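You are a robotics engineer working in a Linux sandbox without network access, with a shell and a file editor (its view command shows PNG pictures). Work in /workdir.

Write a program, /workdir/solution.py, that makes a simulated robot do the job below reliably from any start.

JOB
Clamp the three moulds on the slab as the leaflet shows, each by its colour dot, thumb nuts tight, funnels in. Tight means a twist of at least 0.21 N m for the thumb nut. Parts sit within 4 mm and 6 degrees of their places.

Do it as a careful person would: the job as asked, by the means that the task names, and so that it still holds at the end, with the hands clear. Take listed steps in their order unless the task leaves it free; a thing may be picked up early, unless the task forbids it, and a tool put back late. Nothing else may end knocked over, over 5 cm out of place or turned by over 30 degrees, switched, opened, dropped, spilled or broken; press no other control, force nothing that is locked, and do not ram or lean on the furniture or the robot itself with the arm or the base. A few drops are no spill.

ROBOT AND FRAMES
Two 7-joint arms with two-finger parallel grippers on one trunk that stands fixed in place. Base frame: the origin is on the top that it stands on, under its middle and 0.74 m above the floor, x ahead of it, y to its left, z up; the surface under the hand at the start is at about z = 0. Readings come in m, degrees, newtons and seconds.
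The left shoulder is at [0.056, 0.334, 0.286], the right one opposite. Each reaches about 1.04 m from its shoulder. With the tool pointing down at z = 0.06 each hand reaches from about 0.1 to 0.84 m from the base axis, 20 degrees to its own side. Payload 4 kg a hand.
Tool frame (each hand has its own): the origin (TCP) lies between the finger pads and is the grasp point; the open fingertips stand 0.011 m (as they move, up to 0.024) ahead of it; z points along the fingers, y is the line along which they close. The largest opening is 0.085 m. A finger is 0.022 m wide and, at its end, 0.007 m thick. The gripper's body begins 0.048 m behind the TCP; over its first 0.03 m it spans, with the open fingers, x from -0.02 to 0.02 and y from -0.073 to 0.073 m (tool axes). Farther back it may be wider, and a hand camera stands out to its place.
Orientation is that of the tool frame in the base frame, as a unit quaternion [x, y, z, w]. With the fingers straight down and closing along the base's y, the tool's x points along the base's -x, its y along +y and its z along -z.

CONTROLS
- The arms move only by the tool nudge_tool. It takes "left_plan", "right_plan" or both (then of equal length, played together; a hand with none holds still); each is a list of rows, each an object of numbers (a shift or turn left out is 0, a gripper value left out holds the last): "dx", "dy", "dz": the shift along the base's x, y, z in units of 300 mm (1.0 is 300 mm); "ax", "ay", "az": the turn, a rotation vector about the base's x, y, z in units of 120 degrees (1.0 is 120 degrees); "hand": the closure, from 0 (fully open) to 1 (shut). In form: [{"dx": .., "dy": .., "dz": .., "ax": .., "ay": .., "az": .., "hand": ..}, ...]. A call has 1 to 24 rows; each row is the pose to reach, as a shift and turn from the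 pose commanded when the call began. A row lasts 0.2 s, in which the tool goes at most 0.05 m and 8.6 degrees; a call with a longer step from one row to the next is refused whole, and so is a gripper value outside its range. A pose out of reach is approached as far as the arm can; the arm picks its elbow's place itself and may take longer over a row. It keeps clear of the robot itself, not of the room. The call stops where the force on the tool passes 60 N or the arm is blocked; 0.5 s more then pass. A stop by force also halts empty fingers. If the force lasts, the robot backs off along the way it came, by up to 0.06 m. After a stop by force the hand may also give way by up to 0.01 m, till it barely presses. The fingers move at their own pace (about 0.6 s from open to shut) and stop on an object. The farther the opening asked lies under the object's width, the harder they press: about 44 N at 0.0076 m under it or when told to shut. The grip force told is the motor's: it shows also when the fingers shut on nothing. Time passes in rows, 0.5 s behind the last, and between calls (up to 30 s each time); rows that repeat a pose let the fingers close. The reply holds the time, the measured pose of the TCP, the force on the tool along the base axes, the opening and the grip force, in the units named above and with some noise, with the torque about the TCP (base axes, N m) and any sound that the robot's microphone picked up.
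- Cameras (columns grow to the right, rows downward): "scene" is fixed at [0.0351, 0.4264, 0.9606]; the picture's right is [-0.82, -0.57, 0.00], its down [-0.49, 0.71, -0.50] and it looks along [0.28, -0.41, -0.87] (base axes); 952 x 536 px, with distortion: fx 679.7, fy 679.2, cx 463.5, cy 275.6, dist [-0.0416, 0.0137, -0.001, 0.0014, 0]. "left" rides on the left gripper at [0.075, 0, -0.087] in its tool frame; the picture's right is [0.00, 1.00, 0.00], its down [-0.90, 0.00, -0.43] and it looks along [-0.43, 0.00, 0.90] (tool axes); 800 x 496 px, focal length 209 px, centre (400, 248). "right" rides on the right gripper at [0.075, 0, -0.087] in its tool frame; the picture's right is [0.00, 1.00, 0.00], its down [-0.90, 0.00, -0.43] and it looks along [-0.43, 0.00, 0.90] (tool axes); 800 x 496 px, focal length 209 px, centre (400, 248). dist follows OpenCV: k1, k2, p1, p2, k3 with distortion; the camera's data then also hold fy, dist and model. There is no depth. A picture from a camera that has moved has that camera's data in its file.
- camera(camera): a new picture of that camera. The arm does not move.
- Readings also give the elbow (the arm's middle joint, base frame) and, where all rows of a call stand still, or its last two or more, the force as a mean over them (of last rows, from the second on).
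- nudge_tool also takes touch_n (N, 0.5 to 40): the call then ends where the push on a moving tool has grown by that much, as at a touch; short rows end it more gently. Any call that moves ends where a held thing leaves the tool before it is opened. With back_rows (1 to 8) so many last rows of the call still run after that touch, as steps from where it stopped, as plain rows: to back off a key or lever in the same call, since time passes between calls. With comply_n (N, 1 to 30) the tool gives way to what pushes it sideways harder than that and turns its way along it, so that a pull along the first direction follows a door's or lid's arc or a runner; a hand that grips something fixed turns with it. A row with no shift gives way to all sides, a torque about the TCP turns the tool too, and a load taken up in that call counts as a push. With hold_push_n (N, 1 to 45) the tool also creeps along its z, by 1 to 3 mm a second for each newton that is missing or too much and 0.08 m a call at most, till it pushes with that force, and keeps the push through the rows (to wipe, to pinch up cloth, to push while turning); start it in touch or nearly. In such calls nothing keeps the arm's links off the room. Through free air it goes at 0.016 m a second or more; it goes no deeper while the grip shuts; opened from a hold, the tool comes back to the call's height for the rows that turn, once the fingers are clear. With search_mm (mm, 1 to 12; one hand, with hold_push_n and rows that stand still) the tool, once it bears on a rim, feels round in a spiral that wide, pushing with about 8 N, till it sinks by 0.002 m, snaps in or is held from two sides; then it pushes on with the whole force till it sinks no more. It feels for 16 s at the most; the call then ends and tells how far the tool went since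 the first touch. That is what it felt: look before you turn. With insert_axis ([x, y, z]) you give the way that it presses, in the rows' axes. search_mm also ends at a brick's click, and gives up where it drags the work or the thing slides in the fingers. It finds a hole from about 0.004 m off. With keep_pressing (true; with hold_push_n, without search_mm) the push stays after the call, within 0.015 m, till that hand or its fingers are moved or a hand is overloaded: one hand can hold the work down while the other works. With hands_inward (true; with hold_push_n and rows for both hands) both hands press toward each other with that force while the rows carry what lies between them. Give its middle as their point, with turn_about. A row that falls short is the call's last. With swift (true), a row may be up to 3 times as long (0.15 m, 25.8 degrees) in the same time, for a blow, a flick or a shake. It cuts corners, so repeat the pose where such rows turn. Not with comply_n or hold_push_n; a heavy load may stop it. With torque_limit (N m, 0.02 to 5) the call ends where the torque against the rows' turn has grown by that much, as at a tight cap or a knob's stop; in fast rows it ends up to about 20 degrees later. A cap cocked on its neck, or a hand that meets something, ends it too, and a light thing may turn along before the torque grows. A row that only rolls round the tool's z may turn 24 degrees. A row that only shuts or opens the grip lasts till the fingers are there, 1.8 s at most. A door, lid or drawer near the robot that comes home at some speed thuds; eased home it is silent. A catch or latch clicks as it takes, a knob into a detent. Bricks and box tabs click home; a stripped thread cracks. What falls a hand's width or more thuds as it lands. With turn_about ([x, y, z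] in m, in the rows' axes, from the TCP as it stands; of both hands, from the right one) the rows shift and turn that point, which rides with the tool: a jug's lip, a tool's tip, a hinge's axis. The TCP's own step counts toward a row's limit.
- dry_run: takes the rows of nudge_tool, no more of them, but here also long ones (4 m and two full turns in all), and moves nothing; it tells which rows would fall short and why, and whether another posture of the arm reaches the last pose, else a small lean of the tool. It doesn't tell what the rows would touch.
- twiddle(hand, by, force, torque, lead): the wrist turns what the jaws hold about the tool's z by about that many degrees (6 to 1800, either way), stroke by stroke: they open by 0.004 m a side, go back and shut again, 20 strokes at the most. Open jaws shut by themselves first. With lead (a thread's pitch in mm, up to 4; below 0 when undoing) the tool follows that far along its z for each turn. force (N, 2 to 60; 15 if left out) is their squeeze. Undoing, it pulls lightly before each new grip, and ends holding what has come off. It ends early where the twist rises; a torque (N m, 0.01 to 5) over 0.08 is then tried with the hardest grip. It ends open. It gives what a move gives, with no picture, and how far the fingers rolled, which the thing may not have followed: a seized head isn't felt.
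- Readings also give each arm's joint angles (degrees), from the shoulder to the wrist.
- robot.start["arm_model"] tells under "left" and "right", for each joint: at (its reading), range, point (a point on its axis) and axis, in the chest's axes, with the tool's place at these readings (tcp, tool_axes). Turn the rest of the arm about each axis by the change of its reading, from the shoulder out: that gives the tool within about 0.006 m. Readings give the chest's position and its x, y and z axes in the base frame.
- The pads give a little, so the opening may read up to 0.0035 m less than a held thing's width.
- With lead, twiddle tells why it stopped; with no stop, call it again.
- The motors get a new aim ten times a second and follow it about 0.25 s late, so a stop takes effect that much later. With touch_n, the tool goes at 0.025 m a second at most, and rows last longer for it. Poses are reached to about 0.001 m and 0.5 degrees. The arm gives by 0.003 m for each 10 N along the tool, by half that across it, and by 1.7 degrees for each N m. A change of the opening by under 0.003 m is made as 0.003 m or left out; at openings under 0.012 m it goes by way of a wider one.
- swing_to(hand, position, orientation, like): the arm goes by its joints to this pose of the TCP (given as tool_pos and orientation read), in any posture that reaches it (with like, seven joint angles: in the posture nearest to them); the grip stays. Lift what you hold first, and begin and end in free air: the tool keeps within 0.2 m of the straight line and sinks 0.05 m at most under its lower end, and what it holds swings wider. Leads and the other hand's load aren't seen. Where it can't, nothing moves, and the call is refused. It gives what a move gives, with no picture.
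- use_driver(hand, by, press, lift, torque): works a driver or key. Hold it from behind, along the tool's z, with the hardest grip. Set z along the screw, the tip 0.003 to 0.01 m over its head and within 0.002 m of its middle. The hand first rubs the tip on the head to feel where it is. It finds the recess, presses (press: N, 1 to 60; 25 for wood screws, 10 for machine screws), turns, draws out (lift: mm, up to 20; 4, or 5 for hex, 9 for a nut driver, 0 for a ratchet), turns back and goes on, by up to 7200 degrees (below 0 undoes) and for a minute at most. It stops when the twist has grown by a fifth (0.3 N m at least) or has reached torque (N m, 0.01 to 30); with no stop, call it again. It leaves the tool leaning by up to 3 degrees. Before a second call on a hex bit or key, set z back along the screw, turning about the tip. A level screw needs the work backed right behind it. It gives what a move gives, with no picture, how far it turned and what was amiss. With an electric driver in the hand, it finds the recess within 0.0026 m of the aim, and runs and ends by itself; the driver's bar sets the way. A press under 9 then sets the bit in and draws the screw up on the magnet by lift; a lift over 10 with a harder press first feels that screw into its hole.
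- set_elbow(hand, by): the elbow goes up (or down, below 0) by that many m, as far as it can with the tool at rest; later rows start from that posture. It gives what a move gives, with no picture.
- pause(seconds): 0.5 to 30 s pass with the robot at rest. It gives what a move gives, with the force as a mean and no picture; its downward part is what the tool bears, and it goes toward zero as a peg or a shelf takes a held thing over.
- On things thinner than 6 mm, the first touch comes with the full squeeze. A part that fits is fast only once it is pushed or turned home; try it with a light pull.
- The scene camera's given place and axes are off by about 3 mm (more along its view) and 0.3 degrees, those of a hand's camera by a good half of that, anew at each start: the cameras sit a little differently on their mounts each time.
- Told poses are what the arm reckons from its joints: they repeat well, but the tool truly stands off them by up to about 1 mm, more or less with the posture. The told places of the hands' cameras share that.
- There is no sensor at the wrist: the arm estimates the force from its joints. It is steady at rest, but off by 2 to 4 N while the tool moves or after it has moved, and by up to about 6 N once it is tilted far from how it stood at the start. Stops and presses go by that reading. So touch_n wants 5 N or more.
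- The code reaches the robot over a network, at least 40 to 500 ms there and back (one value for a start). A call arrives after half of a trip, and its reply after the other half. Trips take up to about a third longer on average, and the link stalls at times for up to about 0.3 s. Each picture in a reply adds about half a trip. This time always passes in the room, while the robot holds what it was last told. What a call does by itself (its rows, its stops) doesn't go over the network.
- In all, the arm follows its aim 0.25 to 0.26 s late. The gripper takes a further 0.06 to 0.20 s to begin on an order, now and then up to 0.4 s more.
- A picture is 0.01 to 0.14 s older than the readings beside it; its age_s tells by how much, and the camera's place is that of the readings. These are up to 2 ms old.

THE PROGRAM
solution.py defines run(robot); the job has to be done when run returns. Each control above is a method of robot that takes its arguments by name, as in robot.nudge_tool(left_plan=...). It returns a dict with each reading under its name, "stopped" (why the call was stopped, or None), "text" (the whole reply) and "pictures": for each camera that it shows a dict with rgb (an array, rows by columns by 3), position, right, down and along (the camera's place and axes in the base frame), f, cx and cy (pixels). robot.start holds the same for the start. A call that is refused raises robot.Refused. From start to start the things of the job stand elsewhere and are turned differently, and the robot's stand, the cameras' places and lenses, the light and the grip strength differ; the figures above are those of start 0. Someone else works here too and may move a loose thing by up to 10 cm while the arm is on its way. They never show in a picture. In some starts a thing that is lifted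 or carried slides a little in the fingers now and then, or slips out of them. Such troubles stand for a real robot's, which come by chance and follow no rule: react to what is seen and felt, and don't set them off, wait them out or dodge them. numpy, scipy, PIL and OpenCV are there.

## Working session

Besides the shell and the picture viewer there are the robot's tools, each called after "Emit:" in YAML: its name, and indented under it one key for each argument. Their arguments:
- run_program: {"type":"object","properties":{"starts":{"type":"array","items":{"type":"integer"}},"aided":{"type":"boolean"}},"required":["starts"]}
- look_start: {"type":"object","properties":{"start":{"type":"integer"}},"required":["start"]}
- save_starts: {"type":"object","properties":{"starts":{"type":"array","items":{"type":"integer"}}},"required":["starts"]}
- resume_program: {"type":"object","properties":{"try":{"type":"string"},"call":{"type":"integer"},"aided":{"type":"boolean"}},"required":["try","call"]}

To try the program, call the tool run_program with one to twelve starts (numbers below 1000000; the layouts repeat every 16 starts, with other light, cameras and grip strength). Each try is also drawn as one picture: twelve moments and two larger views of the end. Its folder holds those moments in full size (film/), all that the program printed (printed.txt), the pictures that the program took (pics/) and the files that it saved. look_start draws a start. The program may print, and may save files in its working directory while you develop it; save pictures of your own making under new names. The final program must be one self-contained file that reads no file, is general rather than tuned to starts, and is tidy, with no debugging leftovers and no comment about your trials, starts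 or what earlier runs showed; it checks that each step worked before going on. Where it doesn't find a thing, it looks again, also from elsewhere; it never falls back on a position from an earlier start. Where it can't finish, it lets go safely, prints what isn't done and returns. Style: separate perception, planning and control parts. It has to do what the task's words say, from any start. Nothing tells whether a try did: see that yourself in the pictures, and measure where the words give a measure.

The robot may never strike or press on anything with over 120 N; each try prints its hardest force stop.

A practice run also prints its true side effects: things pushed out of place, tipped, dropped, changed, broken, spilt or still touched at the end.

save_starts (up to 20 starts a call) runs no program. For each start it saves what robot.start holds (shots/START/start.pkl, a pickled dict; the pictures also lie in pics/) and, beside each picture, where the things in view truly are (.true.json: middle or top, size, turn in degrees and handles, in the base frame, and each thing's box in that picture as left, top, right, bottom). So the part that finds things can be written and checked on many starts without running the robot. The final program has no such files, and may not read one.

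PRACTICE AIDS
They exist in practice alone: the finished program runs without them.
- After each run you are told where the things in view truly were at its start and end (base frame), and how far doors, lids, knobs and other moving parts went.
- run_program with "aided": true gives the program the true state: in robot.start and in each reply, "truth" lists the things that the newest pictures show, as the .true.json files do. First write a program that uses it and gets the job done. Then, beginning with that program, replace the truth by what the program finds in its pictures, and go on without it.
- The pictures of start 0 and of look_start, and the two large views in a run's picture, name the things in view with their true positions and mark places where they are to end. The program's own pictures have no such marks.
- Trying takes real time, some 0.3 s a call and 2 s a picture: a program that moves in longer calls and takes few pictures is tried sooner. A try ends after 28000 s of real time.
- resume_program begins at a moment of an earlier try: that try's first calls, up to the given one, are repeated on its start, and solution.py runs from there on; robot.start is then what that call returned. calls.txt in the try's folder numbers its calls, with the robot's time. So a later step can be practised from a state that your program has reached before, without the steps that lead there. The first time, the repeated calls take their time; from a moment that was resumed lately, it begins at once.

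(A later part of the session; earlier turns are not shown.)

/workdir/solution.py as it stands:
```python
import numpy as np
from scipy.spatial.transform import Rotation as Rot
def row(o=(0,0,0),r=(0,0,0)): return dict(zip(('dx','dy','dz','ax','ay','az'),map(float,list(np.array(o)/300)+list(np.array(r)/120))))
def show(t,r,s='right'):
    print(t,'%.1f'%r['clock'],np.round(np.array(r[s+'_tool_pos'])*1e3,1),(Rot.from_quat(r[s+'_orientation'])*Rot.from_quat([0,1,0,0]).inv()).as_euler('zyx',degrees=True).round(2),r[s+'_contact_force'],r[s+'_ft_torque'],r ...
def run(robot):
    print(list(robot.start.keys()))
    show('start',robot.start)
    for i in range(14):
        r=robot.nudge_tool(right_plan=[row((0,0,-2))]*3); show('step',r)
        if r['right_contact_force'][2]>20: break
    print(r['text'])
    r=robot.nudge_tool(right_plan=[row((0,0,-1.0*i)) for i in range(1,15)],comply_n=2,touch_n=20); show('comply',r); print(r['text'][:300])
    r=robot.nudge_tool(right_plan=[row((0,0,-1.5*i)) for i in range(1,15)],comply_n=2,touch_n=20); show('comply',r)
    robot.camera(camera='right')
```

Emit:
resume_program:
  try: "009_start172"
  call: 52
  aided: true

```text
start 172: the program ran to its end; ended at 119 s after 17 calls; force stops 0; side effects: mould frame is still touched; picture: runs/010_start172/film.png
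truly, at the start (base frame, m): clamping slab middle [0.218, 0.005, 0.045], turned -43.0 degrees; pocket frame middle [0.463, 0.017, 0.023], turned 95.0 degrees; clamp bar middle [0.252, -0.223, 0.006], turned 167.0 degrees; pink mould block middle [0.522, 0.393, 0.015], turned 146.0 degrees; pink mould cover middle [0.511, 0.303, 0.011], turned -81.0 degrees; small funnel middle [0.26, -0.376, 0.022], turned -98.0 degrees; blue mould block middle [0.238, 0.336, 0.015], turned -12.0 degrees; blue mould cover middle [0.122, 0.212, 0.011], turned 79.0 degrees; small funnel middle [0.371, -0.365, 0.033], turned -91.0 degrees; yellow mould block middle [0.44, 0.243, 0.015], turned 89.0 degrees; yellow mould cover middle [0.326, 0.326, 0.011], turned -80.0 degrees; small funnel middle [0.44, -0.318, 0.022], turned 112.0 degrees; thumb nut middle [0.398, -0.461, 0.009], turned 37.0 degrees; thumb nut middle [0.489, -0.467, 0.009], turned 71.0 degrees; leaflet middle [0.639, -0.13, 0.133], turned -91.0 degrees; wood stain tin middle [0.68, 0.45, 0.059], turned -78.0 degrees
truly, at the end (base frame, m): clamping slab middle [0.218, 0.005, 0.045], turned -43.0 degrees; pocket frame middle [0.218, 0.004, 0.088], turned 137.0 degrees; clamp bar middle [0.252, -0.223, 0.006], turned 167.0 degrees; pink mould block middle [0.522, 0.393, 0.015], turned 146.0 degrees; pink mould cover middle [0.511, 0.303, 0.011], turned -81.0 degrees; small funnel middle [0.26, -0.376, 0.022], turned -98.0 degrees; blue mould block middle [0.238, 0.336, 0.015], turned -12.0 degrees; blue mould cover middle [0.122, 0.212, 0.011], turned 79.0 degrees; small funnel middle [0.371, -0.365, 0.033], turned -91.0 degrees; yellow mould block middle [0.44, 0.243, 0.015], turned 89.0 degrees; yellow mould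 cover middle [0.326, 0.326, 0.011], turned -80.0 degrees; small funnel middle [0.44, -0.318, 0.022], turned 112.0 degrees; funnel holder middle [0.371, -0.365, 0.014], turned -91.0 degrees; leaflet middle [0.639, -0.13, 0.133], turned -91.0 degrees
98.6 [218.5   4.6 100.1] [-42.56   0.11   0.66] [-1.5, 2.7, 0.0] [0.0, 0.19, 0.03] 25.6 
step 99.9 [218.4   4.4  97.7] [-42.56   0.11   0.66] [-1.1, 3.0, 0.0] [-0.09, 0.14, -0.02] 26.3 
step 101.2 [218.5   4.4  96.8] [-4.256e+01  1.000e-02  6.200e-01] [-1.6, 3.3, 1.5] [-0.14, 0.09, 0.01] 25.4 
step 102.5 [218.5   4.4  96.3] [-42.56  -0.06   0.47] [-2.5, 2.3, 5.1] [-0.14, -0.03, -0.01] 26.5 
step 103.7 [218.5   4.4  96.3] [-42.56  -0.06   0.47] [-2.9, 1.1, 9.7] [-0.1, 0.07, -0.01] 26.0 
step 105.0 [218.6   4.4  96.3] [-4.256e+01  1.000e-02  6.200e-01] [-3.3, -0.1, 14.3] [-0.12, 0.07, -0.02] 25.8 
step 106.3 [218.5   4.4  95.9] [-4.245e+01 -4.000e-02  7.200e-01] [-3.6, -1.4, 18.5] [-0.1, 0.13, 0.04] 26.1 
step 107.5 [218.6   4.2  92.3] [-42.35   0.07   0.77] [-3.3, -1.3, 16.7] [-0.13, 0.02, 0.1] 25.9 
step 108.9 [218.6   4.3  91.9] [-42.35   0.07   0.77] [-4.0, -1.8, 19.2] [-0.11, 0.04, 0.08] 26.0 
step 110.3 [219.1   4.2  89.9] [-42.35   0.07   0.77] [-4.2, -1.9, 18.8] [-0.02, 0.16, 0.0] 25.9 
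step 111.6 [219.    4.3  87.9] [-42.45  -0.08   0.83] [-2.3, -2.3, 19.0] [-0.16, 0.03, 0.14] 25.2 
clock: 111.6
left_tool_pos: [0.27, 0.5999, 0.3305]
left_orientation: [0.708, -0.706, 0.0, 0.0]
left_contact_force: [-0.2, -0.4, -0.1]
left_mean force: [-0.23, -0.46, -0.1]
left_ft_torque: [0.25, -0.11, -0.19]
left_finger_gap: 0.0852
left_gripper_force: 0.1
left_joint angles: [-51.5, 4.7, 1.0, 97.3, -0.1, 78.1, 142.3]
left_elbow: [0.0769, 0.3599, 0.7051]
right_tool_pos: [0.219, 0.0043, 0.0879]
right_orientation: [0.362, 0.932, 0.007, -0.002]
right_contact_force: [-2.3, -2.3, 19.0]
right_mean force: [-2.26, -2.29, 18.81]
right_ft_torque: [-0.16, 0.03, 0.14]
right_finger_gap: 0.054
right_gripper_force: 25.2
right_joint angles: [61.7, 27.5, -3.2, 119.1, 2.2, 32.8, 71.2]
right_elbow: [0.156, -0.1622, 0.6591]
right joints allow a turn about the tool's z of: [260.0, -170.0]
chest position: [0.0001, -0.0001, 0.2858]
chest axes: [[1.0, 0.0, 0.0001], [0.0, 1.0, 0.0], [-0.0001, 0.0, 1.0]]
comply 115.0 [219.2   4.6  73.4] [-42.71  -0.27   1.  ] [-1.9, -2.4, 19.1] [-0.01, 0.02, 0.09] 24.0 
clock: 115.0
left_tool_pos: [0.2699, 0.5999, 0.3305]
left_orientation: [0.708, -0.706, 0.0, 0.0]
left_contact_force: [-0.2, -0.4, 0.0]
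left_ft_torque: [0.25, -0.11, -0.19]
left_finger_gap: 0.0852
left_gripper_force: 0.0
left_joint angles: [-51.5, 4.7, 1.0, 97.3, -0.1, 78.1, 142.3]
left_elbow: [0.076
comply 118.6 [219.3   4.4  47.3] [-42.56   0.43   0.17] [-1.0, -0.1, 7.6] [-0.32, 0.19, 0.08] 17.6
```

```bash
cd /workdir; head -8 runs/010_start172/printed.txt | cut -c1-400; ls runs/010_start172/pics runs/010_start172/film
```

```text
['stopped', 'text', 'clock', 'left_tool_pos', 'left_orientation', 'left_contact_force', 'left_ft_torque', 'left_finger_gap', 'left_gripper_force', 'left_joint angles', 'left_elbow', 'right_tool_pos', 'right_orientation', 'right_contact_force', 'right_ft_torque', 'right_finger_gap', 'right_gripper_force', 'right_joint angles', 'right_elbow', "right joints allow a turn about the tool's z of", 'chest
start 93.5 [218.5   4.5 108.7] [-42.45   0.11   0.66] [-1.1, 1.6, 1.0] [0.11, 0.16, 0.02] 25.5 
step 94.8 [218.5   4.7 105.8] [-42.56   0.15   0.55] [-1.1, 2.4, 0.6] [0.1, 0.23, -0.01] 25.0 
step 96.1 [218.3   4.3 103.6] [-42.56   0.11   0.66] [-0.7, 2.4, 0.5] [0.1, 0.27, 0.0] 25.8 
step 97.4 [218.3   4.4 102.1] [-42.56   0.11   0.66] [-1.3, 2.1, 0.5] [0.01, 0.18, 0.02] 25.5 
step 98.6 [218.5   4.6 100.1] [-42.56   0.11   0.66] [-1.5, 2.7, 0.0] [0.0, 0.19, 0.03] 25.6 
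step 99.9 [218.4   4.4  97.7] [-42.56   0.11   0.66] [-1.1, 3.0, 0.0] [-0.09, 0.14, -0.02] 26.3 
step 101.2 [218.5   4.4  96.8] [-4.256e+01  1.000e-02  6.200e-01] [-1.6, 3.3, 1.5] [-0.14, 0.09, 0.01] 25.4 
runs/010_start172/film:
00_0s.png
01_15s.png
02_24s.png
03_49s.png
04_56s.png
05_67s.png
06_73s.png
07_85s.png
08_91s.png
09_101s.png
10_108s.png
11_119s.png

runs/010_start172/pics:
086_right.json
086_right.png
```

View /workdir/runs/010_start172/film.png

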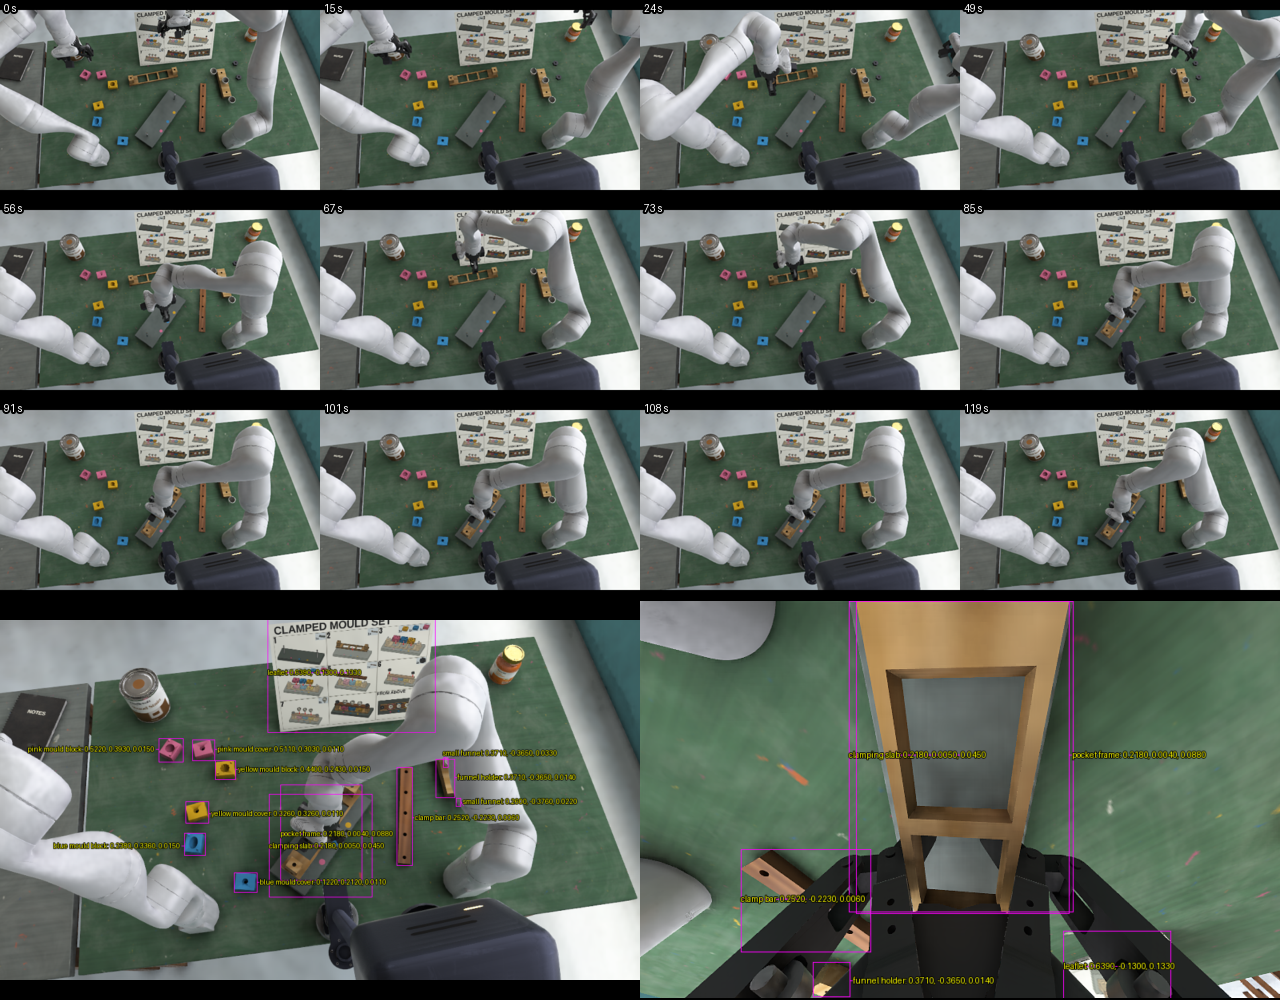

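```bash
cd /workdir; cat > dev/exp1.py <<'EOF'
import numpy as np
np.set_printoptions(suppress=True)
from scipy.spatial.transform import Rotation as Rot
def row(o=(0,0,0),r=(0,0,0)): return dict(zip(('dx','dy','dz','ax','ay','az'),map(float,list(np.array(o)/300)+list(np.array(r)/120))))
def P(r,s='right'): return np.array(r[s+'_tool_pos'])*1e3
def show(t,r,s='right'):
    print(t,'%.1f'%r['clock'],np.round(P(r),1),(Rot.from_quat(r[s+'_orientation'])*Rot.from_quat([0,1,0,0]).inv()).as_euler('zyx',degrees=True).round(2),r[s+'_contact_force'],r[s+'_ft_torque'],r[s+'_gripper_force'],(r['stopped'] or '')[:260])
def goto(robot,r,p,R,n=4):
    d=np.array(p)-P(r); w=(R*Rot.from_quat(r['right_orientation']).inv()).as_rotvec(degrees=True)
    return robot.nudge_tool(right_plan=[row(d*i/n,w*i/n) for i in range(1,n+1)])
def run(robot):
    r=robot.start; p0=P(r); R0=Rot.from_quat(r['right_orientation'])
    show('start',r)
    for k,(e,yaw) in enumerate([((0,0),0),((1.5,0),0),((0,-1.5),0.5),((-1,1),-1.0),((2.5,0),0)]):
        r=goto(robot,r,p0+[*e,0],Rot.from_euler('z',yaw,degrees=True)*R0); show('== %s %s'%(e,yaw),r)
        for j in range(3):
            r=robot.nudge_tool(right_plan=[row()]*2,hold_push_n=9,search_mm=3); show('search',r)
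            if k==0: print(r['text'][:400].split('clock')[0])
            if P(r)[2]<46: break
        h=p0[2]-P(r)[2]
        r=robot.nudge_tool(right_plan=[row((0,0,h*i/12)) for i in range(1,13)]); show('up',r)
    robot.camera(camera='right')
EOF
cp dev/exp1.py solution.py
```

```text
(no output)
```

Emit:
resume_program:
  try: "009_start172"
  call: 51
  aided: true

```text
start 172: the program ran to its end; ended at 193 s after 19 calls; force stops 0; side effects: mould frame is still touched; picture: runs/011_start172/film.png
truly, at the start (base frame, m): clamping slab middle [0.218, 0.005, 0.045], turned -43.0 degrees; pocket frame middle [0.463, 0.017, 0.023], turned 95.0 degrees; clamp bar middle [0.252, -0.223, 0.006], turned 167.0 degrees; pink mould block middle [0.522, 0.393, 0.015], turned 146.0 degrees; pink mould cover middle [0.511, 0.303, 0.011], turned -81.0 degrees; small funnel middle [0.26, -0.376, 0.022], turned -98.0 degrees; blue mould block middle [0.238, 0.336, 0.015], turned -12.0 degrees; blue mould cover middle [0.122, 0.212, 0.011], turned 79.0 degrees; small funnel middle [0.371, -0.365, 0.033], turned -91.0 degrees; yellow mould block middle [0.44, 0.243, 0.015], turned 89.0 degrees; yellow mould cover middle [0.326, 0.326, 0.011], turned -80.0 degrees; small funnel middle [0.44, -0.318, 0.022], turned 112.0 degrees; thumb nut middle [0.398, -0.461, 0.009], turned 37.0 degrees; thumb nut middle [0.489, -0.467, 0.009], turned 71.0 degrees; leaflet middle [0.639, -0.13, 0.133], turned -91.0 degrees; wood stain tin middle [0.68, 0.45, 0.059], turned -78.0 degrees
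truly, at the end (base frame, m): clamping slab middle [0.218, 0.005, 0.045], turned -42.0 degrees; pocket frame middle [0.218, 0.005, 0.121], turned 138.0 degrees; clamp bar middle [0.252, -0.223, 0.006], turned 167.0 degrees; pink mould block middle [0.522, 0.393, 0.015], turned 146.0 degrees; pink mould cover middle [0.511, 0.303, 0.011], turned -81.0 degrees; small funnel middle [0.26, -0.376, 0.022], turned -98.0 degrees; blue mould block middle [0.238, 0.336, 0.015], turned -12.0 degrees; blue mould cover middle [0.122, 0.212, 0.011], turned 79.0 degrees; small funnel middle [0.371, -0.365, 0.033], turned -91.0 degrees; yellow mould block middle [0.44, 0.243, 0.015], turned 89.0 degrees; yellow mould cover middle [0.326, 0.326, 0.011], turned -80.0 degrees; small funnel middle [0.44, -0.318, 0.022], turned 112.0 degrees; thumb nut middle [0.398, -0.461, 0.009], turned 37.0 degrees; funnel holder middle [0.371, -0.365, 0.014], turned -91.0 degrees; leaflet middle [0.639, -0.13, 0.133], turned -91.0 degrees
ne

search 109.2 [217.8   4.1  43.3] [-40.96  -0.4    1.07] [0.5, 0.7, -0.1] [0.01, 0.11, -0.2] 26.0 stopped in row 2 (right hand): it sank and bears again, or is held from two sides; the commanded pose is now the measured one

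up 112.2 [217.4   3.9 117.2] [-40.75  -0.36   0.97] [0.2, 0.7, -1.8] [-0.17, 0.09, -0.2] 25.6 
== (1.5, 0) 0 113.7 [220.9   3.1 116.8] [-42.45   0.01   0.62] [-0.2, -0.2, -0.2] [-0.07, 0.04, -0.08] 25.6 
search 124.5 [217.9   5.1  42.9] [-42.09   0.44   0.78] [-0.4, -0.7, 1.8] [-0.17, -0.07, -0.06] 25.6 stopped in row 2 (right hand): it sank and bears again, or is held from two sides; the commanded pose is now the measured one
up 127.7 [218.6   5.1 117.3] [-42.09   0.22   0.7 ] [-0.8, -0.1, -2.5] [0.0, -0.04, -0.12] 26.1 
== (0, -1.5) 0.5 129.1 [218.9   2.  116.9] [-42.09   0.22   0.7 ] [-1.1, 0.0, -2.3] [-0.18, -0.06, -0.14] 25.6 
search 138.0 [217.4   4.7  42.6] [-42.1    0.86   0.95] [-0.5, 0.3, 1.4] [-0.13, 0.04, -0.01] 25.2 stopped in row 2 (right hand): it sank and bears again, or is held from two sides; the commanded pose is now the measured one
up 141.1 [217.6   4.5 117.5] [-42.21   0.86   0.95] [-0.6, -0.2, -1.5] [-0.02, -0.05, -0.11] 25.4 
== (-1, 1) -1.0 142.6 [218.    4.6 116.2] [-43.18   0.02   0.26] [0.0, -0.7, -1.0] [0.01, 0.05, -0.05] 25.3 
search 155.0 [219.5   6.7  98.4] [-43.8    0.68   1.38] [-1.1, -0.2, 1.8] [-0.08, 0.05, 0.07] 25.7 stopped in row 2 (right hand): it sank and bears again, or is held from two sides; the commanded pose is now the measured one
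search 169.6 [216.9   5.6  42.9] [-42.58  -1.86  -1.22] [-1.8, 0.1, 2.3] [0.02, -0.07, 0.08] 25.9 stopped in row 2 (right hand): it sank and bears again, or is held from two sides; the commanded pose is now the measured one
up 172.7 [217.1   5.9 116.9] [-42.58  -1.86  -1.22] [0.0, 0.6, -0.8] [-0.13, 0.05, -0.05] 25.8 
== (2.5, 0) 0 174.2 [221.2   3.5 116.9] [-42.45  -0.29   0.75] [-1.2, 0.4, -0.2] [-0.19, -0.02, -0.06] 25.0 
search 182.6 [217.4   5.6  82.9] [-42.47   1.02   1.5 ] [0.2, -0.1, 0.0] [-0.12, -0.03, 0.03] 25.4 stopped in row 2 (right hand): it sank and bears again, or is held from two sides; the commanded pose is now the measured one
search 189.5 [216.5   4.9  42.6] [-42.35   0.73   0.65] [-0.2, -0.7, 1.4] [0.0, -0.03, 0.02] 25.7 stopped in row 2 (right hand): it sank and bears again, or is held from two sides; the commanded pose is now the measured one
up 192.6 [217.3   5.5 117. ] [-42.46   0.8    0.8 ] [-0.2, 1.2, -1.7] [-0.32, 0.0, -0.12] 26.0
```

```bash
cd /workdir; cat $(ls -d runs/* | tail -1)/printed.txt | cut -c1-420
```

```text
start 91.0 [219.    3.7 117. ] [-42.45   0.05   0.51] [0.5, -0.2, -1.2] [-0.16, 0.21, -0.03] 25.5 
== (0, 0) 0 92.5 [219.    3.7 117. ] [-42.56   0.15   0.55] [0.5, -0.3, -1.2] [-0.16, 0.2, -0.02] 25.6 
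search 100.2 [218.3   5.8  46.2] [-42.56   0.11   0.04] [-1.4, -1.3, 2.5] [-0.01, -0.28, 0.07] 25.7 stopped in row 2 (right hand): it sank and bears again, or is held from two sides; the commanded pose is now the measured one

search 109.2 [217.8   4.1  43.3] [-40.96  -0.4    1.07] [0.5, 0.7, -0.1] [0.01, 0.11, -0.2] 26.0 stopped in row 2 (right hand): it sank and bears again, or is held from two sides; the commanded pose is now the measured one

up 112.2 [217.4   3.9 117.2] [-40.75  -0.36   0.97] [0.2, 0.7, -1.8] [-0.17, 0.09, -0.2] 25.6 
== (1.5, 0) 0 113.7 [220.9   3.1 116.8] [-42.45   0.01   0.62] [-0.2, -0.2, -0.2] [-0.07, 0.04, -0.08] 25.6 
search 124.5 [217.9   5.1  42.9] [-42.09   0.44   0.78] [-0.4, -0.7, 1.8] [-0.17, -0.07, -0.06] 25.6 stopped in row 2 (right hand): it sank and bears again, or is held from two sides; the commanded pose is now the measured one
up 127.7 [218.6   5.1 117.3] [-42.09   0.22   0.7 ] [-0.8, -0.1, -2.5] [0.0, -0.04, -0.12] 26.1 
== (0, -1.5) 0.5 129.1 [218.9   2.  116.9] [-42.09   0.22   0.7 ] [-1.1, 0.0, -2.3] [-0.18, -0.06, -0.14] 25.6 
search 138.0 [217.4   4.7  42.6] [-42.1    0.86   0.95] [-0.5, 0.3, 1.4] [-0.13, 0.04, -0.01] 25.2 stopped in row 2 (right hand): it sank and bears again, or is held from two sides; the commanded pose is now the measured one
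up 141.1 [217.6   4.5 117.5] [-42.21   0.86   0.95] [-0.6, -0.2, -1.5] [-0.02, -0.05, -0.11] 25.4 
== (-1, 1) -1.0 142.6 [218.    4.6 116.2] [-43.18   0.02   0.26] [0.0, -0.7, -1.0] [0.01, 0.05, -0.05] 25.3 
search 155.0 [219.5   6.7  98.4] [-43.8    0.68   1.38] [-1.1, -0.2, 1.8] [-0.08, 0.05, 0.07] 25.7 stopped in row 2 (right hand): it sank and bears again, or is held from two sides; the commanded pose is now the measured one
search 169.6 [216.9   5.6  42.9] [-42.58  -1.86  -1.22] [-1.8, 0.1, 2.3] [0.02, -0.07, 0.08] 25.9 stopped in row 2 (right hand): it sank and bears again, or is held from two sides; the commanded pose is now the measured one
up 172.7 [217.1   5.9 116.9] [-42.58  -1.86  -1.22] [0.0, 0.6, -0.8] [-0.13, 0.05, -0.05] 25.8 
== (2.5, 0) 0 174.2 [221.2   3.5 116.9] [-42.45  -0.29   0.75] [-1.2, 0.4, -0.2] [-0.19, -0.02, -0.06] 25.0 
search 182.6 [217.4   5.6  82.9] [-42.47   1.02   1.5 ] [0.2, -0.1, 0.0] [-0.12, -0.03, 0.03] 25.4 stopped in row 2 (right hand): it sank and bears again, or is held from two sides; the commanded pose is now the measured one
search 189.5 [216.5   4.9  42.6] [-42.35   0.73   0.65] [-0.2, -0.7, 1.4] [0.0, -0.03, 0.02] 25.7 stopped in row 2 (right hand): it sank and bears again, or is held from two sides; the commanded pose is now the measured one
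up 192.6 [217.3   5.5 117. ] [-42.46   0.8    0.8 ] [-0.2, 1.2, -1.7] [-0.32, 0.0, -0.12] 26.0 
```

```bash
cd /workdir; cat src/35_detection.py; tail -12 runs/009_start166/log.txt | cut -c1-200
```

```text
# ============================================================================
# Perception: finding the parts and everything else that stands on the table
# ============================================================================

WORK_AREA = ((-0.15, 1.02), (-0.85, 0.85))
LYING_TILT = 66.7  # of a funnel that rests on its spout and its cup
CUP = 0.038  # the height of the middle of a funnel's cup
GOOD_AGREEMENT = 0.6


def grid(area, cell, height=0.0):
    xs, ys = (np.arange(low, high, cell) for low, high in area)
    return np.stack(np.broadcast_arrays(xs[:, None], ys, height), -1)


class TopView:
    """What several views agree on about an area of the table, as seen from straight above."""

    CELL = 0.003

    def __init__(self, views, area):
        self.views, self.ground, self.layers = views, grid(area, self.CELL), {}
        self.weights = [np.linalg.norm(self.ground - view.eye, axis=2) ** -3 for view in views]

    def labels(self, heights):
        """Each view's labels at these heights over each cell."""
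        for height in set(heights) - set(self.layers):
            self.layers[height] = [view.labels_at(self.ground + height * Z) for view in self.views]
        return np.stack([self.layers[height] for height in heights], 1)

    def evidence(self, material, heights, backdrops):
        """For each cell, how surely the material fills it (1 to -1) and how surely it lies bare (1 to -1)."""
        labels = self.labels(heights)
        seen = (labels != UNSEEN).all(1) * np.array(self.weights)
        filled = ((labels == MATERIALS.index(material)).all(1) * seen).sum(0) / np.maximum(seen.sum(0), 1e-6)
        bare = np.isin(labels, [MATERIALS.index(name) for name in backdrops]).any((0, 1))
        known = seen.any(0)
        return np.float32(known * (2 * filled - 1)), np.float32(known * (2 * bare * (1 - filled) - 1))

    def match(self, material, heights, solids, yaws, count, backdrops=("table",)):
        """The best places, as poses on the table, for a section through the solids at these heights."""
        filled, bare = self.evidence(material, heights, backdrops)
        radius = max(np.linalg.norm(solid.corners()[:, :2], axis=1).max() for solid in solids) + 0.015
        cells = np.arange(-int(radius / self.CELL), int(radius / self.CELL) + 1) * self.CELL
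        section = np.stack(np.broadcast_arrays(cells[:, None], cells, np.mean(heights)), -1)
        scores = []
        for yaw in yaws:
            gap = np.min([solid.moved(turn(Z, yaw)).gap(section) for solid in solids], 0)
            inside, around = np.float32(gap < 0), np.float32((gap > 0.004) & (gap < 0.013))
            scores.append(cv2.filter2D(filled, -1, 0.6 * inside / inside.sum(), borderType=cv2.BORDER_CONSTANT)
                          + cv2.filter2D(bare, -1, 0.4 * around / around.sum(), borderType=cv2.BORDER_CONSTANT))
        best, turns = np.max(scores, 0), np.argmax(scores, 0)
        peaks = np.argwhere((best == ndimage.maximum_filter(best, 9)) & (best > 0.3))
        places = []
        for peak in map(tuple, peaks[np.argsort(-best[tuple(peaks.T)])]):
            if len(places) < count and all(np.linalg.norm(self.ground[peak] - place[:3, 3]) > 0.02 for place in places):
                places.append(pose(self.ground[peak]) @ turn(Z, yaws[turns[peak]]))
        return places


def solids_of(things, *without):
    return [solid for thing in things if thing not in without for solid in thing.solids()]


def nearest_views(views, thing, solids, count=1):
    """The views that show most of the thing, and show it largest."""
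    points = apply(thing.pose, thing.shape.edges[::5, :3])
    merits = np.array([view.shows(points, solids).mean() ** 2 / np.linalg.norm(view.eye - thing.middle) for view in views])
    return [views[index] for index in np.argsort(-merits)[:count] if merits[index] >= 0.4 * merits.max()]


def confirm(views, guess, things, spread):
    """Fit a guess in its best view and check it in the next best; returns its mean agreement and the thing."""
    solids = [solid for other in things if distance(other.pose, guess.pose) < 0.3 for solid in other.solids()]
    best, *others = nearest_views(views, guess, solids, 3)
    fits = [fit_outline([best], guess, solids, spread)]
    if fits[0].points < 20 or fits[0].agreement < GOOD_AGREEMENT - 0.1:
        return 0.0, guess
    thing = Thing(guess.kind, fits[0].pose, guess.colour)
    fits += [fit_outline([view], thing, solids, np.minimum(spread, spread_of(2, 2, 1, 1, 1, 2))) for view in others]
    return np.average([fit.agreement for fit in fits], weights=[fit.points for fit in fits]), thing


def brightness(views, thing, points):
    """The logarithm of the brightness at points of a thing, in its best view."""
    view = nearest_views(views, thing, ())[0]
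    return np.log(view.colours(view.project(apply(thing.pose, points))[None])[0].mean(1).clip(0) + 4)


def pour_hole_score(views, thing):
    """Above zero for the narrow hole of a cover, below zero for the wide cavity of a block."""
    inner, middle, outer = (brightness(views, thing, circle(radius, 24) + thing.shape.size[2] * Z).mean()
                            for radius in (0.003, 0.0095, 0.0175))
    return (middle - inner) - 2 * (outer - middle)


def support_under(point, things):
    """The height at which a funnel standing at this point would have its foot."""
    for thing in things:
        x, y = apply(inverse(thing.pose), point)[:2]
        if thing.kind in ("bar", "holder") and (np.abs([x, y]) < thing.shape.size[:2] / 2 + 0.003).all():
            in_hole = thing.kind == "holder" and min(np.hypot(x - station, y) for station in STATIONS) < 0.008
            return thing.pose[2, 3] + thing.shape.size[2] - in_hole * SPOUT
    return 0.0


def lying_funnel(cup, yaw, tilt=LYING_TILT):
    return pose(cup) @ turn(Z, yaw) @ turn(Y, tilt) @ shift(z=-CUP)


class Finder:
    """Finds the parts that are still missing in some views of an area."""

    def __init__(self, views, area, known):
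        self.views, self.top, self.things = views, TopView(views, area), list(known)

    def find(self, wanted):
        """The things found for a list of kinds and colours."""
        known = len(self.things)
        for kind, heights, step in (("slab", (0.003, 0.018), 4), ("bar", (0.006,), 3),
                                    ("holder", (0.003, 0.024), 5), ("frame", (0.007,), 3)):
            if (kind, "") in wanted:
                self.find_long(kind, heights, step)
        for colour in COLOURS:
            self.find_mould_halves(colour, [kind for kind in ("block", "cover") if (kind, colour) in wanted])
        self.find_greys([kind for kind, _ in wanted if kind in ("nut", "funnel")])
        return self.things[known:]

    def is_taken(self, guess):
        """Whether a thing of the same material is already known to be there."""
        return any(solid.gap(guess.middle) < 0.008 for thing in self.things if thing.material == guess.material
                   for solid in thing.solids())

    def ranked(self, guesses, spread):
        results = [confirm(self.views, guess, self.things, spread) for guess in guesses if not self.is_taken(guess)]
        return sorted((result for result in results if result[0] > GOOD_AGREEMENT - 0.1), key=lambda result: -result[0])

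    def find_long(self, kind, heights, step):
        places = self.top.match(Thing(kind, np.eye(4)).material, heights, SHAPES[kind].solids, range(0, 180, step), 3)
        flips = (0, 180) if kind == "slab" else (0,)
        guesses = [Thing(kind, place @ turn(Z, flip)) for place in places for flip in flips]
        self.things += [thing for _, thing in self.ranked(guesses, spread_of(5, 5, 1, 0.2, 0.2, 2))[:1]]

    def find_mould_halves(self, colour, kinds):
        if not kinds:
            return
        places = self.top.match(colour, (0.003, 0.02), SHAPES["cover"].solids, range(0, 180, 15), 4)
        halves = []
        for place in places:
            guesses = [Thing("block", place @ turn(Z, yaw), colour) for yaw in (0, 90)]
            halves += self.ranked(guesses, spread_of(3, 3, 1, 0.2, 0.2, 8))[:1]
        halves = [thing for _, thing in sorted(halves, key=lambda half: -half[0])[:len(kinds)]]
        scores = [pour_hole_score(self.views, thing) for thing in halves]
        for thing, score in zip(halves, scores):
            thing.kind = "cover" if score > (np.mean(scores) if len(halves) == 2 else 0) else "block"
            if thing.kind in kinds:
                self.things.append(thing)

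    def find_greys(self, kinds):
        """Nuts and funnels; a funnel may stand, sit in the holder or lie on its side."""
        if not kinds:
            return
        disc, backdrops = [Solid.rod((0, 0, 0), (0, 0, 0.1), 0.014)], ("table", "wood", "brown")
        low, high, higher = (self.top.match("grey", heights, disc, (0,), len(kinds) + 4, backdrops)
                             for heights in ((0.012, 0.02), (0.032, 0.043), (0.044, 0.055)))
        results = []
        if "nut" in kinds:
            guesses = [Thing("nut", place @ turn(Z, yaw)) for place in low for yaw in (0, 30)]
            results += self.ranked(guesses, spread_of(3, 3, 1, 0.2, 0.2, 10))
        if "funnel" in kinds:
            guesses = [Thing("funnel", shift(z=support_under(place[:3, 3], self.things)) @ place) for place in high + higher]
            results += self.ranked(guesses, spread_of(4, 4, 1, 0.2, 0.2, 0.2))
            guesses = [guess for place in low for guess in self.lying_guesses(place)]
            results += self.ranked(guesses, spread_of(4, 4, 2, 3, 3, 12))
        kinds = list(kinds)
        for _, thing in sorted(results, key=lambda result: -result[0]):
            if thing.kind in kinds and not self.is_taken(thing) and self.has_its_shade(thing):
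                kinds.remove(thing.kind)
                self.things.append(thing)

    def lying_guesses(self, place):
        """The three likeliest ways for a funnel to lie at a place."""
        spine = [(0.003, 0), (0.008, 0), (0.013, 0), (0.02, 0.008), (0.03, 0.014), (0.041, 0.016)]
        body = np.array([(0, side * radius, z) for z, radius in spine for side in (-1, 0, 1)])
        beyond = np.array([(0, side * radius, z) for z, radius in ((0.01, 0.011), (0.02, 0.017), (0.054, 0.008)) for side in (-1, 1)])
        cup = 0.019 + min(support_under(place[:3, 3], self.things), BAR)
        poses = [lying_funnel(apply(place @ turn(Z, yaw), (back, 0, cup)), yaw)
                 for yaw, back in itertools.product(range(0, 360, 15), (0.002, 0.007))]
        solids = solids_of([thing for thing in self.things if distance(thing.pose, place) < 0.2])
        scores = 0
        for model, weight in ((body, 1), (beyond, -0.4)):
            points = np.array([apply(guess, model) for guess in poses])
            shown = np.array([view.shows(points.reshape(-1, 3), solids, -0.001).reshape(points.shape[:2]) for view in self.views])
            grey = np.array([view.labels_at(points) == MATERIALS.index("grey") for view in self.views])
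            scores += weight * (grey & shown).sum((0, 2)) / (shown.sum((0, 2)) + 1)
        chosen = []
        for index in np.argsort(-scores):
            if scores[index] > 0.45 and all(angle(poses[index][:3, 2], other[:3, 2]) > 35 for other in chosen):
                chosen.append(poses[index])
        return [Thing("funnel", guess) for guess in chosen[:3]]

    def has_its_shade(self, thing):
        """A nut is much darker than the table in places, and a funnel is lighter in places."""
        size = thing.shape.size
        body = np.vstack([circle(share * size[0] / 2, 24) + height * size[2] * Z for share, height in ((0.1, 1), (0.7, 0.7), (0.94, 0.97))])
        around = brightness(self.views, thing, apply(inverse(thing.pose), circle(0.035, 24) + thing.middle * [1, 1, 0]))
        shades = brightness(self.views, thing, body)
        if thing.kind == "nut":
            return shades.min() < np.median(around) - 0.4
        return np.percentile(shades, 85) > np.percentile(around, 30) + 0.1


def read_dots(views, slab):
    """The colours of the slab's dots along its x, or None if they do not show as three different ones."""
    colours = []
    for station in STATIONS:
        points = apply(slab.pose, circle(0.003, 8) + (station, DOT_Y, SLAB_TOP))
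        labels = np.array([view.labels_at(points[None]) for view in views])
        votes = [(labels == MATERIALS.index(colour)).sum() for colour in COLOURS]
        colours.append(COLOURS[np.argmax(votes)] if max(votes) > 3 else None)
    return colours if set(colours) == set(COLOURS) else None


class Clutter:
    """Whatever else stands on the table: the space over covered ground that no view has seen through."""

    CELL, LEVELS = 0.01, np.arange(0, 0.41, 0.01)
    TALLEST = 0.28

    def __init__(self, views, things):
        ground = grid(WORK_AREA, self.CELL)
        covered, empty = np.zeros(ground.shape[:2], bool), np.zeros(ground.shape[:2] + self.LEVELS.shape, bool)
        for view in views:
            labels = self.unexplained(view, things)
            covered |= view.labels_at(ground, labels) == 1
            for index in np.flatnonzero(self.LEVELS < view.eye[2] - 0.05):
                empty[..., index] |= view.labels_at(ground + self.LEVELS[index] * Z, labels) == 0
        table = np.zeros(covered.shape, np.uint8)
        patches = ndimage.label(ndimage.binary_opening(empty[..., 0], np.ones((4, 4))))[0]
        bare = (patches > 0) & np.isin(patches, patches[np.linalg.norm(ground - (0.35, 0, 0), axis=2) < 0.35])
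        if bare.any():
            cv2.fillConvexPoly(table, cv2.convexHull(np.argwhere(bare)[:, ::-1].astype(np.int32)), 1)
        covered = ndimage.binary_opening(covered & ~empty[..., 0] & (table > 0), np.ones((3, 3)))
        heights = np.where(~empty & (self.LEVELS <= self.TALLEST), self.LEVELS, 0).max(2)
        self.heights = np.where(covered, heights, -1.0)
        self.ground, self.empty, self.table = ground, empty, table > 0
        self.measure()

    def find_leaflet(self, views):
        """The leaflet, as the leaning board that best fills the largest covered patch, or None."""
        patches, count = ndimage.label(self.heights >= 0)
        sizes = np.bincount(patches.ravel(), minlength=2)[1:]
        if sizes.max() * self.CELL ** 2 < 0.04:
            return None
        spots = self.ground[patches == sizes.argmax() + 1]
        spots = spots[np.linalg.norm(spots - spots.mean(0), axis=1) < 0.09]
        across, up = np.linspace(-0.2, 0.2, 17), np.linspace(0.005, 0.3, 12)
        board = apply(LEAFLET_BOARD, [(x, y, 0) for x in across for y in up[[0, 5, 11]]] + [(x, y, 0) for x in across[::16] for y in up])
        fringe = apply(LEAFLET_BOARD, [(x, 0.005, 0.012) for x in across] + [(x * 1.11, y, 0) for x in across[::16] for y in up])
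        best = []
        for yaw in range(0, 360, 2):
            filled, clear = (ndimage.map_coordinates(self.empty, self.cells(spots[:, None] + apply(turn(Z, yaw), points)),
                                                     order=0, mode="nearest").mean(1) for points in (board, fringe))
            scores = clear - 2 * filled
            best.append((scores.max(), yaw, spots[scores.argmax()]))
        score, yaw, spot = max(best, key=lambda entry: entry[0])
        if score < 0.3:
            return None
        return confirm(views, Thing("leaflet", pose(spot) @ turn(Z, yaw)), [], spread_of(6, 6, 1, 0.2, 0.2, 2))[1]

    @staticmethod
    def unexplained(view, things):
        """A picture of 0 for the table, 1 for anything unknown and UNSEEN for the robot and the parts."""
        other = cv2.morphologyEx(np.uint8(view.labels != MATERIALS.index("table")), cv2.MORPH_OPEN, np.ones((4, 4)))
        known = np.uint8(view.open_labels == UNSEEN)
        for solid in solids_of(things):
            corners = Solid(solid.place, solid.half + 0.006 + 0.05 * solid.half.max(), solid.is_round).corners()
            corners = np.linspace(corners[:, None], corners, 9).reshape(-1, 3)
            corners = corners[view.depth(corners) > 0.02]
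            if len(corners):
                cv2.fillConvexPoly(known, cv2.convexHull(view.project(corners).astype(np.int32)), 1)
        return np.where(known > 0, np.uint8(UNSEEN), other)

    def measure(self):
        filled = self.LEVELS <= self.heights[..., None]
        self.gaps = ndimage.distance_transform_edt(~filled) * self.CELL - 0.008 if filled.any() else np.ones(filled.shape)

    def cells(self, points):
        return np.moveaxis((points - self.ground[0, 0]) / self.CELL, -1, 0)

    def gap(self, points):
        return ndimage.map_coordinates(self.gaps, self.cells(points), order=1, mode="nearest")

    def is_over_table(self, points):
        return ndimage.map_coordinates(self.table, self.cells(points)[:2], order=0).all()

    def forget(self, thing):
        """Take out what has turned out to be a part."""
        points = self.ground + thing.middle[2] * Z
        part = np.min([solid.gap(points) for solid in thing.solids()], 0) < 0.03
        if (self.heights[part] >= 0).any():
            self.heights[part] = -1.0
            self.measure()


  33 #18 === transfer frame left 1.7 True
  59 #24 mount left d[-0.6 -0.7 -0.4] r[-0.0 -0.0 -0.0] d[272.5 142.9 -0.0] r[-0.0 -0.0 121.9]
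  66 #27   pic o001
  66 #27 pick frame True d[0.6 -0.6 -0.0] r[0.0 -0.0 0.0]
  68 #29   pic o002
  68 #29 pick frame True d[0.7 -0.5 0.0] r[0.0 -0.0 -0.0]
  76 #36 at grasp d[-0.2 0.1 0.2] r[0.1 -0.1 -0.0]
  78 #37 gripped 0.0541 0.054 42.7 [1.2, -0.7, 1.1]
  79 #38   stopped nudge_tool stopped in row 5 (left hand): the held thing left the tool; the commanded pose is now the measured one
  79 #38 TROUBLE the left hand did not get there (stopped in row 5 (left hand): the held thing left the tool; the commanded pose is now the measured one)
```

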